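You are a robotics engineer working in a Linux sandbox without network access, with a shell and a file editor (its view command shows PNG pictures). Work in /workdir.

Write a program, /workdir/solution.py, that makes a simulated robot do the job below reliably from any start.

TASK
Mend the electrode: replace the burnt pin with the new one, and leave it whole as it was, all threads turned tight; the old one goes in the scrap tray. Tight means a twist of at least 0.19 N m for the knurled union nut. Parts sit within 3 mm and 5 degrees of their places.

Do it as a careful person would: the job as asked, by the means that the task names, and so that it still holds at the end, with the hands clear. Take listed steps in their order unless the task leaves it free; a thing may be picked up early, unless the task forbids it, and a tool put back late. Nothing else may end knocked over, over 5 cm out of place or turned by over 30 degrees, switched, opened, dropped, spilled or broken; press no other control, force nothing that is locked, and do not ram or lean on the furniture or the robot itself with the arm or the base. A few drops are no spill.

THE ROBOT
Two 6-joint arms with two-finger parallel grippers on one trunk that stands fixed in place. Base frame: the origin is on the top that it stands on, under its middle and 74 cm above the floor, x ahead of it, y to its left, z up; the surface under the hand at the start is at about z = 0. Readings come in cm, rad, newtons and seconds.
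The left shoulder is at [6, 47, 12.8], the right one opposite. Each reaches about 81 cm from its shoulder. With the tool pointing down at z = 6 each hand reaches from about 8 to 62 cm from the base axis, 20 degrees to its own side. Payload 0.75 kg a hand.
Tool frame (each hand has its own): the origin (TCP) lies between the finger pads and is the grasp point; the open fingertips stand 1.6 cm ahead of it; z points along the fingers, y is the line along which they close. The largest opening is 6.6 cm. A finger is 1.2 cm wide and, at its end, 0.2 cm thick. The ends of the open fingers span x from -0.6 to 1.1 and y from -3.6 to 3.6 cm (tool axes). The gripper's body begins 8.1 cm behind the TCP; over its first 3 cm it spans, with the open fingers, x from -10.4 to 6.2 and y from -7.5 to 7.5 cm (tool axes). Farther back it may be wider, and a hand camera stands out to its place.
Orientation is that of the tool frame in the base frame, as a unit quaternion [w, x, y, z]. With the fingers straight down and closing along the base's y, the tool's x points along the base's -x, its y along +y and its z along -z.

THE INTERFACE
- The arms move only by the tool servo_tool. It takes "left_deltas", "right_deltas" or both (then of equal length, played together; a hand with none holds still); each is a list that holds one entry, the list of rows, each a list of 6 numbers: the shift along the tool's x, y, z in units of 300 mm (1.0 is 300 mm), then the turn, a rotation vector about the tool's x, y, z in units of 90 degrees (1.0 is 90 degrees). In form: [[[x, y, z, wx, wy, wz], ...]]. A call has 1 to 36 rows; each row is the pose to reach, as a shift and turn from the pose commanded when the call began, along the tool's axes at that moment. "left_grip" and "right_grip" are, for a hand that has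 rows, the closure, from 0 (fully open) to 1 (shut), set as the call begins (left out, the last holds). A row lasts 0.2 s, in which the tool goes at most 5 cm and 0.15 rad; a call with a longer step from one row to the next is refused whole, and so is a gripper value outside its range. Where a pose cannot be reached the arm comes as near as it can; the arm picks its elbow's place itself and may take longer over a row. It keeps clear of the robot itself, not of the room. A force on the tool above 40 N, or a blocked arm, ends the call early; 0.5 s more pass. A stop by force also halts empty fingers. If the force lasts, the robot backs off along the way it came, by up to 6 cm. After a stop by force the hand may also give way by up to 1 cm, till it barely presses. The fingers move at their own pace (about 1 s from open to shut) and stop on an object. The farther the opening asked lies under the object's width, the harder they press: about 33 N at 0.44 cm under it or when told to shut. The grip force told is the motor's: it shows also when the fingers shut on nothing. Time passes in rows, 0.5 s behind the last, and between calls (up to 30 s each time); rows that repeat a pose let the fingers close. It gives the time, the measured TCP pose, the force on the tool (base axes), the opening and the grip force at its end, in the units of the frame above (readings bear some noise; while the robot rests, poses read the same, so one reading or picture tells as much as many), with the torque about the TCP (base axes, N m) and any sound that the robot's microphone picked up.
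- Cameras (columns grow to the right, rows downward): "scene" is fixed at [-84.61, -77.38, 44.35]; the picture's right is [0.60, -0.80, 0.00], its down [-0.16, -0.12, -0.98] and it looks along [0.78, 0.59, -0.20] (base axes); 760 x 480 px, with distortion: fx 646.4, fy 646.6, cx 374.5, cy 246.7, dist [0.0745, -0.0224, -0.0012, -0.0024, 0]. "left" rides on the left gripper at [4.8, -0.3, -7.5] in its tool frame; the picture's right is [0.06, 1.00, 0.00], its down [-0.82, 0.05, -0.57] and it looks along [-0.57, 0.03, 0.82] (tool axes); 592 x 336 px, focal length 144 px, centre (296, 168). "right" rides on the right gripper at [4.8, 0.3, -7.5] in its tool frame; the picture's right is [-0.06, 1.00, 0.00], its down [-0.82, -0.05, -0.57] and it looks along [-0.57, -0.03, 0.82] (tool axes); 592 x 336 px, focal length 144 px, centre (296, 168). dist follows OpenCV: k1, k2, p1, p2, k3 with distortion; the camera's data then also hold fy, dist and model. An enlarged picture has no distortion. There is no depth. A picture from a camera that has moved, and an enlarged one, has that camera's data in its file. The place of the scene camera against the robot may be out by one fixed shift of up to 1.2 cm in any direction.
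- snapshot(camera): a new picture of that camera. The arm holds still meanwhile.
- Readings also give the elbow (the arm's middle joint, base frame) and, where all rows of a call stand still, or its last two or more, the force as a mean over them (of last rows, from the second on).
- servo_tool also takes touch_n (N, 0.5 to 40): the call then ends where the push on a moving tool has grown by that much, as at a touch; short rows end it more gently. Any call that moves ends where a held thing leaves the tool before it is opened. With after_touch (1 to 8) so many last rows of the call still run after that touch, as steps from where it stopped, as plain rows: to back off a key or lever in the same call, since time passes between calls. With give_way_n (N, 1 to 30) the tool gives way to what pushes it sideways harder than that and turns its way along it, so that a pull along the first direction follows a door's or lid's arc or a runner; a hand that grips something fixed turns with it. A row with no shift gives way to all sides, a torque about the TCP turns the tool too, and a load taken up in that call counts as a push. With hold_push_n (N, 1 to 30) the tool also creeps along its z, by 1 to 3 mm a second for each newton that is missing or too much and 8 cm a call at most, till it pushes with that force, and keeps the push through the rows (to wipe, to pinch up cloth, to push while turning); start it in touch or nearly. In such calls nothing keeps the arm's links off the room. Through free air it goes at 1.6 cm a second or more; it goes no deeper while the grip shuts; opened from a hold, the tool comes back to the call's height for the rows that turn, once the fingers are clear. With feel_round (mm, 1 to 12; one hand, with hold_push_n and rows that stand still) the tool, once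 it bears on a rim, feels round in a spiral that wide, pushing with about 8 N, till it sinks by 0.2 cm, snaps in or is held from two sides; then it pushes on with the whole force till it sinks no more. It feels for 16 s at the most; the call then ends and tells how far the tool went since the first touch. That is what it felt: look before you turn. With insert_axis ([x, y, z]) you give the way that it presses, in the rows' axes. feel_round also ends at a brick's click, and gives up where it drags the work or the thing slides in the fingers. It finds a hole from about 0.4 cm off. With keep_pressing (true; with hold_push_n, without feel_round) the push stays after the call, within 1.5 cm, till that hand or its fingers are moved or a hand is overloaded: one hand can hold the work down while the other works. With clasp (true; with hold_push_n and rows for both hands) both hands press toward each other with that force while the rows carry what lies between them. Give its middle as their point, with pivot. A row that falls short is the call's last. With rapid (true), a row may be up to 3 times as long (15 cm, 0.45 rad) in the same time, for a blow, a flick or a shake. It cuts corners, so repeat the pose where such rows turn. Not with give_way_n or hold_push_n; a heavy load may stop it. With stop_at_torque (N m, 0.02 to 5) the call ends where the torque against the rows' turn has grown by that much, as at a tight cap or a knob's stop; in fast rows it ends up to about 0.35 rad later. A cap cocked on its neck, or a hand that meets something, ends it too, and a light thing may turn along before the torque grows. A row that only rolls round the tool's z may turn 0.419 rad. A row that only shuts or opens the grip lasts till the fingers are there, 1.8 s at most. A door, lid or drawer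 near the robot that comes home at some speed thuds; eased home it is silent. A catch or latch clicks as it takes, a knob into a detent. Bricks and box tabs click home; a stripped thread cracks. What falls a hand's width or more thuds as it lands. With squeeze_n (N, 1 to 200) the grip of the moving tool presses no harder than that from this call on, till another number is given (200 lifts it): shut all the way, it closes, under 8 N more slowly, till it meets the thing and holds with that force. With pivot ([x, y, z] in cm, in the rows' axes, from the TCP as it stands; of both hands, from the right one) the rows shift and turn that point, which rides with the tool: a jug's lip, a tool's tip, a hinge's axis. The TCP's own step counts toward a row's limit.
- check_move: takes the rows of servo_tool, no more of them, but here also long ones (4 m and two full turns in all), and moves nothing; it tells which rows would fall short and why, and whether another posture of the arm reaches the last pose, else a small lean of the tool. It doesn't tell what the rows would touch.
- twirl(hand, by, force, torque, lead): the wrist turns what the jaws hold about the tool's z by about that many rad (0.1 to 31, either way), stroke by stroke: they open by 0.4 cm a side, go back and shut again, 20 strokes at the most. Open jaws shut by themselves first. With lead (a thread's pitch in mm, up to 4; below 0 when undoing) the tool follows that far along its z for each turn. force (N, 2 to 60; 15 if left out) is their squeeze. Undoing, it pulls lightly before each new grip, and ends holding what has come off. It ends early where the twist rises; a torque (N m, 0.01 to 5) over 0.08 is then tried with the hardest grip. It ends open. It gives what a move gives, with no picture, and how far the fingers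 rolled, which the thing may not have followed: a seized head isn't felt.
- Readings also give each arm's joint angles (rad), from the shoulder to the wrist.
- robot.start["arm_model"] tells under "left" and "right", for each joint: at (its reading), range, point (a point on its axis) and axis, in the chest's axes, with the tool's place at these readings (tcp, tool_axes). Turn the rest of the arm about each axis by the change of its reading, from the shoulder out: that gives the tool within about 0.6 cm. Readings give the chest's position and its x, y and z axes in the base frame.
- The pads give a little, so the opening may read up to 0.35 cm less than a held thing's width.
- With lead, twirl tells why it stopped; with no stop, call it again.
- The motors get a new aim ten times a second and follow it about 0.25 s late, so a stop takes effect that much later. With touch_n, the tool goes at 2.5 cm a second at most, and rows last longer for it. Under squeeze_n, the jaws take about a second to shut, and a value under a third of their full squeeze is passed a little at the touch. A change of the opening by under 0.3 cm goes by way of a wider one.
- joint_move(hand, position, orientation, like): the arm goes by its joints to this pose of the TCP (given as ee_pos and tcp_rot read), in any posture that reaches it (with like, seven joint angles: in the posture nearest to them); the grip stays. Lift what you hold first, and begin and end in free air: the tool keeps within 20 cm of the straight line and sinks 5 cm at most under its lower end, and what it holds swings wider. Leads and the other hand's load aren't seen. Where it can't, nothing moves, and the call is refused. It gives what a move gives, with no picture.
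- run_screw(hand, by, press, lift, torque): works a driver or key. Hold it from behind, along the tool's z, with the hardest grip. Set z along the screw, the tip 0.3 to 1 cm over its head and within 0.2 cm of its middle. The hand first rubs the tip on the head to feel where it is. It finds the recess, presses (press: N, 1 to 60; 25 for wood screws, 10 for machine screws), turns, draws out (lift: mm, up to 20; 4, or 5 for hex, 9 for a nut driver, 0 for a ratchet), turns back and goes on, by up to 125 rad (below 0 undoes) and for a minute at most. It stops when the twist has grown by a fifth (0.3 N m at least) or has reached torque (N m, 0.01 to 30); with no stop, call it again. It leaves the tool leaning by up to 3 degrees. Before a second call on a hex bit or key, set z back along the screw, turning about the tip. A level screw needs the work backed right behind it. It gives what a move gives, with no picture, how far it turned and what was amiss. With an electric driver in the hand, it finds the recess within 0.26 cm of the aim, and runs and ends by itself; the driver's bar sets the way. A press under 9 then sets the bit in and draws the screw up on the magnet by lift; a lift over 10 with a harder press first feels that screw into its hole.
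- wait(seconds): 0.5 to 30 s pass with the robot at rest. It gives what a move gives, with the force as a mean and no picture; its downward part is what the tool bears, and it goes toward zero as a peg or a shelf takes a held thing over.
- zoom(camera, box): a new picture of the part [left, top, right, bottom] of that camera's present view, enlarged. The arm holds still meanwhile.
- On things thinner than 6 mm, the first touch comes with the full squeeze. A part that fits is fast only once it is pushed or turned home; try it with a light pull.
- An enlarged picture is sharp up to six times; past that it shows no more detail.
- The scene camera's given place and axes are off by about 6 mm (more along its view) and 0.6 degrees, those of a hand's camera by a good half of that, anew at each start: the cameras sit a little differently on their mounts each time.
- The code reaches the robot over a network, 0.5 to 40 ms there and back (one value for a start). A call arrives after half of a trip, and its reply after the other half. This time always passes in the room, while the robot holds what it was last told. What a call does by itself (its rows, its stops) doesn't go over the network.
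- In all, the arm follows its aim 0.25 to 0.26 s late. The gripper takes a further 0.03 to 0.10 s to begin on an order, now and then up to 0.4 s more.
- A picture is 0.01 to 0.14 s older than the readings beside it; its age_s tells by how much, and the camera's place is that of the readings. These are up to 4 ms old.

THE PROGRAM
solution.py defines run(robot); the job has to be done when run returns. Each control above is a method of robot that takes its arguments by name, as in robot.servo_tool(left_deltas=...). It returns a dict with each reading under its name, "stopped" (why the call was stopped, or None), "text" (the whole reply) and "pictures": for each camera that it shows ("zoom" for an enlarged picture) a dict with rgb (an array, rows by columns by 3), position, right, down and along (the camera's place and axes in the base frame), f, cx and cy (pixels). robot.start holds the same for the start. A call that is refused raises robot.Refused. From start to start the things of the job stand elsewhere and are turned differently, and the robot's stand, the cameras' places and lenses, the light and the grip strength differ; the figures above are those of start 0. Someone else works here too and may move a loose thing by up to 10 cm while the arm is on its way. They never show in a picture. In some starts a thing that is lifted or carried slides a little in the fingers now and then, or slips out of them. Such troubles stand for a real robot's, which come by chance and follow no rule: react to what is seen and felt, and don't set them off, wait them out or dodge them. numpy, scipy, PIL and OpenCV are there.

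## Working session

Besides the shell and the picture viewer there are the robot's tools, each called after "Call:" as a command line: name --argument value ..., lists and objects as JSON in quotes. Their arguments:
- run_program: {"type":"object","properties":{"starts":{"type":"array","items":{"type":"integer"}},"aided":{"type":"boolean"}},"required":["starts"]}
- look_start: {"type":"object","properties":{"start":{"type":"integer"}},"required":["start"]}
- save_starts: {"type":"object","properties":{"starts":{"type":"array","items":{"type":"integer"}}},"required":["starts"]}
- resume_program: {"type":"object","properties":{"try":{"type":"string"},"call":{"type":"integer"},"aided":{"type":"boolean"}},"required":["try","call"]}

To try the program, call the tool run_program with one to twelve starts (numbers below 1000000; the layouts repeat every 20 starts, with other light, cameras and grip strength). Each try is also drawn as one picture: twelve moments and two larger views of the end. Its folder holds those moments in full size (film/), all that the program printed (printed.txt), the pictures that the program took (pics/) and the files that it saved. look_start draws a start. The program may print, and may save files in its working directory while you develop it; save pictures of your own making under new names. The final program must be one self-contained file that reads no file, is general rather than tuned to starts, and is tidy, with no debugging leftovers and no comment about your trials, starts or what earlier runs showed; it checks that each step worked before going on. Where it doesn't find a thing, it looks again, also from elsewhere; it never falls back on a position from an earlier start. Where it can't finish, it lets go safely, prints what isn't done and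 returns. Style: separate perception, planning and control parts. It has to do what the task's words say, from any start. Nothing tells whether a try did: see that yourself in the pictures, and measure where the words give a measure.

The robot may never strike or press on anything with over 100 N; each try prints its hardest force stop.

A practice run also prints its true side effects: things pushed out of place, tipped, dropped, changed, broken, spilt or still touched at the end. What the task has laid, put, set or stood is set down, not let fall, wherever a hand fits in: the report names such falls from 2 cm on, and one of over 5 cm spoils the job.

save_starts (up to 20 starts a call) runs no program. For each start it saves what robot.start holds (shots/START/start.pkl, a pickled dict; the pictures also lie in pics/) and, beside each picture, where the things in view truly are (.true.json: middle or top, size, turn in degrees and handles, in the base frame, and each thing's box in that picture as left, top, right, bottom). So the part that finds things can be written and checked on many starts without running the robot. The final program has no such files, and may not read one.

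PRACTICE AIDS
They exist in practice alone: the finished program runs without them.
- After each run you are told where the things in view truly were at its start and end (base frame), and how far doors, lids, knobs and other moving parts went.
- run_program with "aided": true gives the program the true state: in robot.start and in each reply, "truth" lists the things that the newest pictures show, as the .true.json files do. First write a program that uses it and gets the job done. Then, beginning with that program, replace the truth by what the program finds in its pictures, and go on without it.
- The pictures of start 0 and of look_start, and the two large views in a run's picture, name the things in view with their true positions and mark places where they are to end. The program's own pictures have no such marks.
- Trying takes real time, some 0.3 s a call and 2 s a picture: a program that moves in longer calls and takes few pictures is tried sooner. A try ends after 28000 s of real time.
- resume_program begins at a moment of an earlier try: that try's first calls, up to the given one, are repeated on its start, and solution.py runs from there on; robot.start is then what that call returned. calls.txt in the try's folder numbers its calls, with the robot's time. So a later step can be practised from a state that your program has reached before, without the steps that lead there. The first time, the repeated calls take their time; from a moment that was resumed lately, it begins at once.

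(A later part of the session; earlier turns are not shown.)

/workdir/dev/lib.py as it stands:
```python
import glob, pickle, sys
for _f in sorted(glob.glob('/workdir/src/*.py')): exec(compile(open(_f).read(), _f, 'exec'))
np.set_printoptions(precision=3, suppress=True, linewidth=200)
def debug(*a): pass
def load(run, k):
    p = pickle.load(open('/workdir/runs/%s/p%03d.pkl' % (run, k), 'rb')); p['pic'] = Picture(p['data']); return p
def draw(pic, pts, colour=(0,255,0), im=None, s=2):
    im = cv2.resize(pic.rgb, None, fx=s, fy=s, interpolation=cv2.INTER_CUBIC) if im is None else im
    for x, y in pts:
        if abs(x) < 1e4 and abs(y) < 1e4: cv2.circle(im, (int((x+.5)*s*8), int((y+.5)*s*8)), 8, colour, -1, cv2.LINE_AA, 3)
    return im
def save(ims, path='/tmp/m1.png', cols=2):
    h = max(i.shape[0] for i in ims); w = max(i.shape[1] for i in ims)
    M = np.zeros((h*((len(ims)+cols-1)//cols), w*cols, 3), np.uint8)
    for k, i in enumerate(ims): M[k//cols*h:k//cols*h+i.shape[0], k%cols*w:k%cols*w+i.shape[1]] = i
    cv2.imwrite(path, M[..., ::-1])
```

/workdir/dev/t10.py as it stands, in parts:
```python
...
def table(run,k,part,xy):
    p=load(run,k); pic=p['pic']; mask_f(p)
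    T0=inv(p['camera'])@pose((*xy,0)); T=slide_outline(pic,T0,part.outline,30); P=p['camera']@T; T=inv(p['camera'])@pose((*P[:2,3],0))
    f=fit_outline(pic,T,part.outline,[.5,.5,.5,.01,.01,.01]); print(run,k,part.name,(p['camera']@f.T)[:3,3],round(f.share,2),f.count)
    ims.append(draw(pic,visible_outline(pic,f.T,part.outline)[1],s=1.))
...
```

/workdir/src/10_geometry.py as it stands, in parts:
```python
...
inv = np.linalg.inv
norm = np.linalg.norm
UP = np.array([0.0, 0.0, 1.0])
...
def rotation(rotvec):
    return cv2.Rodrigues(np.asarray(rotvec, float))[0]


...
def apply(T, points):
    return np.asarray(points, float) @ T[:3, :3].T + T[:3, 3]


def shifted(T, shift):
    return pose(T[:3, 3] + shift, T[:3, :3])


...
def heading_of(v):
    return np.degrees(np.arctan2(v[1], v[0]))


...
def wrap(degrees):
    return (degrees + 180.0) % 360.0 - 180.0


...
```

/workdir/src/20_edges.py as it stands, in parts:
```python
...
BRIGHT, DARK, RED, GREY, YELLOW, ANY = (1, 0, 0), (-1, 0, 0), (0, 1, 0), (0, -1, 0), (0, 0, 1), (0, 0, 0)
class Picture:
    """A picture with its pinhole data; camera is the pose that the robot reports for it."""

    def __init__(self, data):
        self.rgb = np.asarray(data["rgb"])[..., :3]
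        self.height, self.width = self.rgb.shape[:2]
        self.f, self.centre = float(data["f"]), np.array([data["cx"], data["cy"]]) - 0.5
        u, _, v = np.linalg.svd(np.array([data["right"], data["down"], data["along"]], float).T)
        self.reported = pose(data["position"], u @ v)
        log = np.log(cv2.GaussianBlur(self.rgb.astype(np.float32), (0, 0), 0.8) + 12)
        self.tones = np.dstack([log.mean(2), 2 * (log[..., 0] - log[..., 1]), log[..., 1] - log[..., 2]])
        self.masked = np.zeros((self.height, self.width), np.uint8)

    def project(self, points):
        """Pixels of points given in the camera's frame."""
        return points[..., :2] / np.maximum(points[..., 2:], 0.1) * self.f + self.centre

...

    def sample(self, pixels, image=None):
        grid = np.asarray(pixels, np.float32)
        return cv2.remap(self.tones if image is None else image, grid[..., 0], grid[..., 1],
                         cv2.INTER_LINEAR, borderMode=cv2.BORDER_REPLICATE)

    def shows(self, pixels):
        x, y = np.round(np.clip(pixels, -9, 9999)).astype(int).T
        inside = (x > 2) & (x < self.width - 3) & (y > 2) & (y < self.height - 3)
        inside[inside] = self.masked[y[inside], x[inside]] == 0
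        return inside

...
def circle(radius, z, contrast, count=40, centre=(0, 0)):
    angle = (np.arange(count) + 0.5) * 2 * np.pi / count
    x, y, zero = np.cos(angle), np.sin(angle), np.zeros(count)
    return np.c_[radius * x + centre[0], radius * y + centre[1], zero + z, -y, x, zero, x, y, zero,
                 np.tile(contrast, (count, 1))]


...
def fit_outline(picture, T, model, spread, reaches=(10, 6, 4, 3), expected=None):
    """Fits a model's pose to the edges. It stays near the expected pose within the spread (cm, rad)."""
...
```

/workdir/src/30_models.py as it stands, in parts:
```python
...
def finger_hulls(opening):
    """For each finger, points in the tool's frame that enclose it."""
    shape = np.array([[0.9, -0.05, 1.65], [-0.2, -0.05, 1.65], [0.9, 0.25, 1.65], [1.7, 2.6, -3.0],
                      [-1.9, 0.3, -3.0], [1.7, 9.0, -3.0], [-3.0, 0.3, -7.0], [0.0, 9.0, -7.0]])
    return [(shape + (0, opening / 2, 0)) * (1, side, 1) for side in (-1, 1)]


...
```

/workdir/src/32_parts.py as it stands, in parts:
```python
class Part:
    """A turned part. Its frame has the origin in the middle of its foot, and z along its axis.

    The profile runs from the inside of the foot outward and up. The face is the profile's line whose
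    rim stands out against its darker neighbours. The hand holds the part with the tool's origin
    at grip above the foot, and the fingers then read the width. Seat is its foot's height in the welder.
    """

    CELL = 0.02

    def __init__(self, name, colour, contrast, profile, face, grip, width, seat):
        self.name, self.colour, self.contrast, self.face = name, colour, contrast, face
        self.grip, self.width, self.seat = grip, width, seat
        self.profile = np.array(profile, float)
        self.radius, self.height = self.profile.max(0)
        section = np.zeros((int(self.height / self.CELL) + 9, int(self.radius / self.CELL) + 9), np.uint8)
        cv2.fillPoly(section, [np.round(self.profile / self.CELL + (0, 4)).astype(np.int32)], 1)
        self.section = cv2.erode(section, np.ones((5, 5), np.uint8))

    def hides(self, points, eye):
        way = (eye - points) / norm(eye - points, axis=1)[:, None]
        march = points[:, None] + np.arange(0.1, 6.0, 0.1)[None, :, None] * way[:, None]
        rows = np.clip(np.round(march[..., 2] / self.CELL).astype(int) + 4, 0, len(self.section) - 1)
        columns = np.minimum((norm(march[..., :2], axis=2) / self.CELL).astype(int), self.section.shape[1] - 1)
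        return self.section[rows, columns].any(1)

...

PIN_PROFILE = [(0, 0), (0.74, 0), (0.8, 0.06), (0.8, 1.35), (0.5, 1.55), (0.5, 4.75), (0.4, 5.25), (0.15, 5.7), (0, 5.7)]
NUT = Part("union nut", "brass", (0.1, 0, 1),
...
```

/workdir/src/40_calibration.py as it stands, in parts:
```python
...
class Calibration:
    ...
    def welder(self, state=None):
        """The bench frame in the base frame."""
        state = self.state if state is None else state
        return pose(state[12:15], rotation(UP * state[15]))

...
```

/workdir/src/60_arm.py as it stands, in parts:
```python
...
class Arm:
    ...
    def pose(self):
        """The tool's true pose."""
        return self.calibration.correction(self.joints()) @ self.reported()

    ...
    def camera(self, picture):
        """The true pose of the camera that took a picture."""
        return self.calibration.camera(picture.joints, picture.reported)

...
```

```bash
cd /workdir; python3 - <<'E'
s=open('src/20_edges.py').read()
s=s.replace('''    """A picture with its pinhole data; camera is the pose that the robot reports for it."""''','''    """A picture with its pinhole data. Reported is the camera's pose as the robot gives it; camera is
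    its true pose in the bench frame, and table the tones of the bare table, once these are known."""''')
s=s.replace('''        self.masked = np.zeros((self.height, self.width), np.uint8)
''','''        self.masked = np.zeros((self.height, self.width), np.uint8)
        self.camera, self.table = self.reported, None
''')
s=s.replace('''    def sample(self, pixels, image=None):''','''    def on_level(self, pixels, height):
        """Where the pixels' rays meet a level plane."""
        rays = self.rays(pixels) @ self.camera[:3, :3].T
        return self.camera[:3, 3] + rays * (height - self.camera[2, 3]) / np.minimum(rays[..., 2:], -1e-3)

    def pixels_of(self, points):
        """Pixels of points given in the bench frame."""
        return self.project(apply(inv(self.camera), points))

    def sample(self, pixels, image=None):''')
open('src/20_edges.py','w').write(s)

s=open('src/32_parts.py').read()
s=s.replace("def __init__(self, name, colour, contrast, profile, face, grip, width, seat):","def __init__(self, name, colour, contrast, profile, face, rests, grip, width, seat):")
s=s.replace("self.grip, self.width, self.seat = grip, width, seat","self.rests, self.grip, self.width, self.seat = rests, grip, width, seat")
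s=s.replace('''    rim stands out against its darker neighbours. The hand holds the part with the tool's origin
    at grip above the foot, and the fingers then read the width. Seat is its foot's height in the welder.
''','''    rim stands out against its darker neighbours, and rests are the tilts at which the part can lie.
    The hand holds it with the tool's origin at grip above the foot, and the fingers then read
    the width. Seat is the height of its foot in the welder.
''')
s=s.replace('''    def hides(self, points, eye):''','''    def at_rest(self, middle, tilt, heading, level=0.0):
        """Its pose when it lies on a level with its middle over a place."""
        R = rotation(UP * np.radians(heading)) @ rotation((0, np.radians(tilt), 0))
        foot = np.asarray(middle, float) - R[:, 2] * self.height / 2
        foot[2] = level + (self.profile @ (abs(R[2, 0]), -R[2, 2])).max()
        return pose(foot, R)

    def middle(self, P):
        return apply(P, UP * self.height / 2)

    def silhouette(self, picture, P):
        rims = [circle(radius, z, ANY, 20)[:, :3] for radius, z in self.profile[1:-1]]
        pixels = np.round(np.clip(picture.pixels_of(apply(P, rims)), -2000, 2000) * 4).astype(np.int32)
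        image = np.zeros_like(picture.masked)
        for pair in zip(pixels, pixels[1:]):
            cv2.fillConvexPoly(image, cv2.convexHull(np.vstack(pair)), 1, cv2.LINE_8, 2)
        return (image > 0) & (picture.masked == 0)

    def hides(self, points, eye):''')
a=s.index('PIN_PROFILE')
s=s[:a]+'''NUT_PROFILE = [(1.55, 0), (1.98, 0), (2.07, 0.1), (2.07, 1.85), (1.28, 1.88)]
HEAD_PROFILE = [(0.55, 0), (0.72, 0), (0.8, 0.08), (0.8, 0.5), (1.5, 0.5), (1.5, 0.93), (1.2, 1), (1.2, 2.63), (0.55, 2.65)]
PIN_PROFILE = [(0, 0), (0.74, 0), (0.8, 0.06), (0.8, 1.35), (0.5, 1.55), (0.5, 4.75), (0.4, 5.25), (0.15, 5.7), (0, 5.7)]

NUT = Part("union nut", "brass", (0.1, 0, 1), NUT_PROFILE, 3, (0, 90, 180), grip=1.9, width=4.03, seat=6.7)
HEAD = Part("electrode head", "copper", (0.1, 0.7, 0.5), HEAD_PROFILE, 7, (0, 100, 180), grip=2.9, width=2.22, seat=7.0)
NEW_PIN = Part("new pin", "cream", (0.7, 0, 1.5), PIN_PROFILE, None, (0, 95), grip=4.4, width=0.87, seat=5.5)
BURNT_PIN = Part("burnt pin", "black", DARK, PIN_PROFILE, None, (0, 95), grip=4.6, width=0.87, seat=5.5)
'''
open('src/32_parts.py','w').write(s)
E
cat > src/35_finding.py <<'E'


# --------------------------------------------------------------------------------------------------
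# Perception: finding things by their colour and shape
# --------------------------------------------------------------------------------------------------

def disc(radius):
    return cv2.getStructuringElement(cv2.MORPH_ELLIPSE, (2 * int(radius) + 1,) * 2)


def table_tones(picture):
    """The tones of the bare table, from a wide picture taken from high above it."""
    steps = np.linspace(-20, 20, 41)
    below = picture.camera[:3, 3] * (1, 1, 0) + np.array([(x, y, 0) for x in steps for y in steps])
    pixels = picture.pixels_of(below)
    return np.median(picture.sample(pixels[picture.shows(pixels)][None])[0], axis=0)


def colour_mask(picture, colour):
    bright, red, yellow = np.moveaxis(picture.tones - picture.table, 2, 0)
    strength, hue = np.hypot(red, yellow), np.degrees(np.arctan2(yellow, red))
    if colour == "brass":
        mask = (strength > 0.2) & (hue > 45) & (hue < 85)
    elif colour == "copper":
        mask = (strength > 0.3) & (hue > 11) & (hue < 40)
    elif colour == "metal":
        mask = (strength > 0.25) & (hue > 11) & (hue < 85)
    elif colour == "red":
        mask = (strength > 0.45) & (np.abs(hue) < 10)
    elif colour == "cream":
        mask = (yellow > 0.07) & (red > 0.025) & (bright > -0.1) & (cv2.dilate(np.uint8(strength > 0.24), disc(2)) == 0)
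    else:
        mask = (strength < 0.055) & (bright < 0.45) & (bright > -0.6)
    return np.uint8(mask & (picture.masked == 0))


@dataclass
class Blob:
    """A patch of one colour: its points on a level plane, its area (cm2), and whether all of it shows."""
    mask: np.ndarray
    points: np.ndarray
    place: np.ndarray
    area: float
    whole: bool


def blobs(picture, colour, height, least_area):
    mask = cv2.morphologyEx(colour_mask(picture, colour), cv2.MORPH_CLOSE, disc(1))
    cut = cv2.dilate(np.pad(picture.masked[1:-1, 1:-1], 1, constant_values=1), disc(1))
    found = []
    for contour in cv2.findContours(mask, cv2.RETR_EXTERNAL, cv2.CHAIN_APPROX_SIMPLE)[0]:
        if cv2.contourArea(contour) < 6:
            continue
        filled = cv2.drawContours(np.zeros_like(mask), [contour], 0, 1, -1) > 0
        pixels = np.argwhere(filled)[:, ::-1]
        place = picture.on_level(pixels.mean(0), height)
        seen = apply(inv(picture.camera), place)
        area = len(pixels) * (seen[2] / picture.f) ** 2 * seen[2] / norm(seen)
        if area > least_area and norm(seen) < 80:
            found.append(Blob(filled, picture.on_level(pixels, height), place, area, not cut[filled].any()))
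    return found


def bare_share(picture, place, radius):
    """How much of a ring on the table round a place shows bare table."""
    pixels = picture.pixels_of(circle(radius, 0, ANY, 60, place)[:, :3])
    x, y = np.round(pixels[picture.shows(pixels)]).astype(int).T
    return colour_mask(picture, "table")[y, x].mean() if len(x) else 0.0


def welder_candidates(picture):
    """Places and headings of what could be the welder, the likeliest first."""
    found = []
    for blob in blobs(picture, "metal", 5.0, 15):
        bare = bare_share(picture, blob.place, 10.0)
        if blob.area < 110 and bare > 0.5:
            long_side = np.linalg.eigh(np.cov(blob.points[:, :2].T))[1][:, 1]
            found.append((bare * min(blob.area, 45), blob.place, wrap(2 * (heading_of(long_side) - 90)) / 2))
    return [(place, heading) for _, place, heading in sorted(found, key=lambda item: -item[0])]


def tray_place(picture):
    """The middle of the scrap tray and whether all of it shows, or None."""
    found = blobs(picture, "red", 2.0, 25)
    if not found:
        return None
    tray = max(found, key=lambda blob: blob.area)
    middle, size, _ = cv2.minAreaRect(np.float32(tray.points[:, :2]))
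    return np.r_[middle, 0.0], tray.whole and min(size) > 8.5


def on_welder(place):
    return abs(place[0]) < 4.6 and abs(place[1]) < 8.0


def part_candidates(picture, part):
    """Blobs that have a part's colour and about its size."""
    largest = 2.6 * part.radius * max(part.height, 2 * part.radius) + 2
    return [blob for blob in blobs(picture, part.colour, part.height / 2, 0.9 * part.radius ** 2)
            if blob.area < largest and bare_share(picture, blob.place, part.radius + 3.0) > 0.3]


@dataclass
class Sighting:
    """A part's pose in the bench frame, the tilt at which it rests, and how well the picture agrees."""
    pose: np.ndarray
    tilt: float
    merit: float


def resting_pose(picture, part, blob):
    """The way of lying on the table that explains a blob best."""
    def overlap(P):
        shape = part.silhouette(picture, P)
        return (shape & blob.mask).sum() / (shape | blob.mask).sum()

    def centred(tilt, heading):
        P = part.at_rest(blob.place, tilt, heading)
        for _ in range(2):
            shape = np.argwhere(part.silhouette(picture, P))[:, ::-1]
            if len(shape):
                P = shifted(P, blob.place - picture.on_level(shape.mean(0), blob.place[2]))
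        return P

    sightings = []
    for tilt in part.rests:
        P = max((centred(tilt, heading) for heading in (range(0, 360, 20) if 0 < tilt < 180 else [0])), key=overlap)
        upward = np.abs(P[2, :3])
        spread = np.r_[0.5 - 0.46 * upward, 0.005 + 0.2 * upward]
        fit = fit_outline(picture, inv(picture.camera) @ P, part.outline, spread, (8, 5, 4, 3))
        P = picture.camera @ fit.T
        sightings.append(Sighting(P, tilt, overlap(P) * (0.5 + 0.5 * fit.share)))
    debug("   rests", [(s.tilt, round(float(s.merit), 2)) for s in sightings])
    return max(sightings, key=lambda sighting: sighting.merit)


class TableMap:
    """Where wide pictures show the table to be bare, and how far each place lies from other things."""

    CELL, HALF = 0.5, 40

    def __init__(self, pictures):
        steps = np.arange(-self.HALF, self.HALF + 0.01, self.CELL)
        self.places = np.stack(np.meshgrid(steps, steps, 0.0, indexing="ij"), -1).reshape(-1, 3)
        bare, seen = np.zeros((2, len(self.places)), bool)
        for picture in pictures:
            pixels = picture.pixels_of(self.places)
            shown = picture.shows(pixels) & (apply(inv(picture.camera), self.places)[:, 2] > 1)
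            x, y = np.round(pixels[shown]).astype(int).T
            other = cv2.medianBlur(1 - colour_mask(picture, "table"), 3)
            bare[shown] |= cv2.dilate(other, disc(1))[y, x] == 0
            seen |= shown
        bare &= ~((np.abs(self.places[:, 0]) < 4.6) & (np.abs(self.places[:, 1]) < 8.0))
        bare, seen = (np.uint8(mask).reshape(len(steps), -1) for mask in (bare, seen))
        bulky = cv2.morphologyEx(cv2.morphologyEx(seen & (1 - bare), cv2.MORPH_CLOSE, disc(2)), cv2.MORPH_OPEN, disc(6))
        _, labels, stats, _ = cv2.connectedComponentsWithStats(bulky)
        tall = bulky & (stats[labels, cv2.CC_STAT_AREA] * self.CELL ** 2 > 300)
        self.room, self.room_from_tall = (cv2.distanceTransform(mask, cv2.DIST_L2, 5).ravel() * self.CELL
                                          for mask in (bare, 1 - tall))

    def index(self, points):
        count = int(2 * self.HALF / self.CELL) + 1
        cells = np.clip(np.round((np.asarray(points)[..., :2] + self.HALF) / self.CELL).astype(int), 0, count - 1)
        return cells[..., 0] * count + cells[..., 1]
E
cat >> dev/lib.py <<'E'
def tr(p,n):
    for t in p['truth'] or []:
        if t['name']==n and 'centre' in t: return np.array(t['centre'])
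def ready(run,k,table=None):
    p=load(run,k); pic=p['pic']; pic.camera=p['camera']; pic.table=table
    for h in finger_hulls(p['opening']): pic.mask(apply(inv(p['mount']),h),2)
    return p,pic
E
cat > dev/t13.py <<'E'
exec(open('/workdir/dev/lib.py').read())
import time
ims=[]
for run in sorted(glob.glob('/workdir/runs/01[23]_start*')):
    run=run.split('/')[-1]; c=tr(load(run,2),'knurled union nut')*(1,1,0)
    p,pic=ready(run,1); tab=pic.table=table_tones(pic)
    print(run,'welder',[(np.round(a-c,1)[:2].tolist(),round(h)) for a,h in welder_candidates(pic)],end=' ')
    p,pic=ready(run,3,tab); print([(np.round(a,1)[:2].tolist(),round(h)) for a,h in welder_candidates(pic)])
    pin=tr(load(run,14),'new pin')-c; pics=[]
    for k in (3,5,7,9,11,12):
        p,pic=ready(run,k,tab); t=tray_place(pic); pics.append(pic)
        C=part_candidates(pic,NEW_PIN); print('    ',k,'tray',t and (np.round(t[0][:2],1).tolist(),bool(t[1])),'pin',[(round(norm((b.place-pin)[:2]),1),round(b.area,1)) for b in C]) if run[-1] in '05' else None
    M=TableMap([pics[0],pics[2],pics[5]]); im=np.dstack([np.clip(M.room*30,0,255),(M.room_from_tall<.1)*255,(M.room<.1)*120]).reshape(161,161,3).astype(np.uint8)
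    ims.append(cv2.resize(im[::-1,::-1],None,fx=2,fy=2))
save(ims,cols=5)
E
python3 dev/t13.py | sed 's/np.float64//g'
```

```text
012_start20 welder [([0.0, -3.0], -10)] [([-0.0, -1.5], -1)]
     3 tray ([0.7, 22.8], True) pin [((0.2), (3.3))]
     5 tray ([0.7, 22.8], True) pin []
     7 tray ([0.6, 22.8], True) pin []
     9 tray None pin []
     11 tray ([0.7, 22.9], True) pin [((0.0), (4.3))]
     12 tray ([-3.7, 22.2], False) pin [((0.3), (2.5)), ((9.5), (0.9)), ((11.3), (1.0))]
012_start21 welder [([-1.3, -2.9], 5), ([24.7, -7.1], 8)] [([-0.0, -1.3], -1)]
012_start22 welder [([-4.0, 0.8], -5)] [([0.1, -1.4], 0)]
012_start23 welder [([-1.3, -1.3], -20), ([26.5, -6.0], -9)] [([-0.0, -1.5], 1)]
012_start24 welder [([0.6, -1.4], -6)] [([0.0, -1.3], -1)]
012_start25 welder [([-2.7, -1.3], 3)] [([0.0, -1.3], 0)]
     3 tray ([0.7, 22.8], True) pin [((0.7), (1.3))]
     5 tray ([0.7, 22.8], True) pin []
     7 tray ([0.7, 22.8], True) pin [((0.1), (3.5))]
     9 tray None pin [((0.0), (3.8))]
     11 tray ([0.8, 22.8], True) pin []
     12 tray ([-1.7, 22.3], False) pin [((9.3), (0.6)), ((8.0), (1.0)), ((0.3), (1.5))]
012_start26 welder [([-0.7, 2.0], 0)] [([0.0, -1.4], 0)]
012_start27 welder [([0.2, -0.0], 2)] [([0.0, -1.5], 0)]
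012_start28 welder [([-1.3, -1.1], -9)] [([-0.0, -1.5], 0)]
012_start29 welder [([2.4, -3.3], -6)] [([-0.0, -1.6], -2)]
013_start30 welder [([-1.5, 1.0], -1), ([15.9, -2.6], -17)] [([0.0, -1.4], -2), ([17.4, -5.4], -19)]
     3 tray ([0.6, 22.8], True) pin [((0.3), (3.3))]
     5 tray ([0.7, 22.9], True) pin [((0.0), (3.5))]
     7 tray ([0.7, 22.8], True) pin [((0.2), (2.9))]
     9 tray None pin [((0.1), (3.0))]
     11 tray ([0.9, 22.9], False) pin [((22.1), (0.9)), ((0.2), (3.9))]
     12 tray ([-2.9, 22.2], False) pin [((15.1), (0.8)), ((15.9), (0.8))]
013_start31 welder [([-0.2, 0.9], -5)] [([0.1, -1.6], -1), ([18.4, -1.1], -11)]
013_start32 welder [([2.9, -4.6], -49)] [([0.0, -1.4], -1)]
013_start33 welder [([-2.8, 1.3], -4)] [([0.1, -2.0], -4)]
013_start34 welder [([-1.1, 0.3], -2)] [([0.0, -1.5], 1)]
013_start35 welder [([-1.5, 0.4], 3)] [([0.0, -1.3], -1)]
     3 tray ([0.6, 22.8], True) pin [((0.4), (2.7))]
     5 tray ([0.6, 22.9], True) pin [((0.1), (4.0))]
     7 tray ([0.7, 22.8], True) pin [((19.3), (1.0)), ((0.2), (4.1))]
     9 tray None pin []
     11 tray ([0.7, 22.8], True) pin [((0.1), (4.3))]
     12 tray ([-2.3, 22.1], False) pin [((0.3), (3.1)), ((9.0), (0.7)), ((10.7), (1.0))]
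013_start36 welder [([18.9, -10.3], -15), ([0.5, -3.8], -49)] [([0.0, -1.5], 0)]
013_start37 welder [([0.5, -1.7], -9)] [([0.0, -1.5], -1)]
013_start38 welder [([-1.4, -0.6], -1)] [([-0.0, -1.5], 0)]
013_start39 welder [([-0.1, -0.5], -28)] [([0.1, -1.4], -2)]
```

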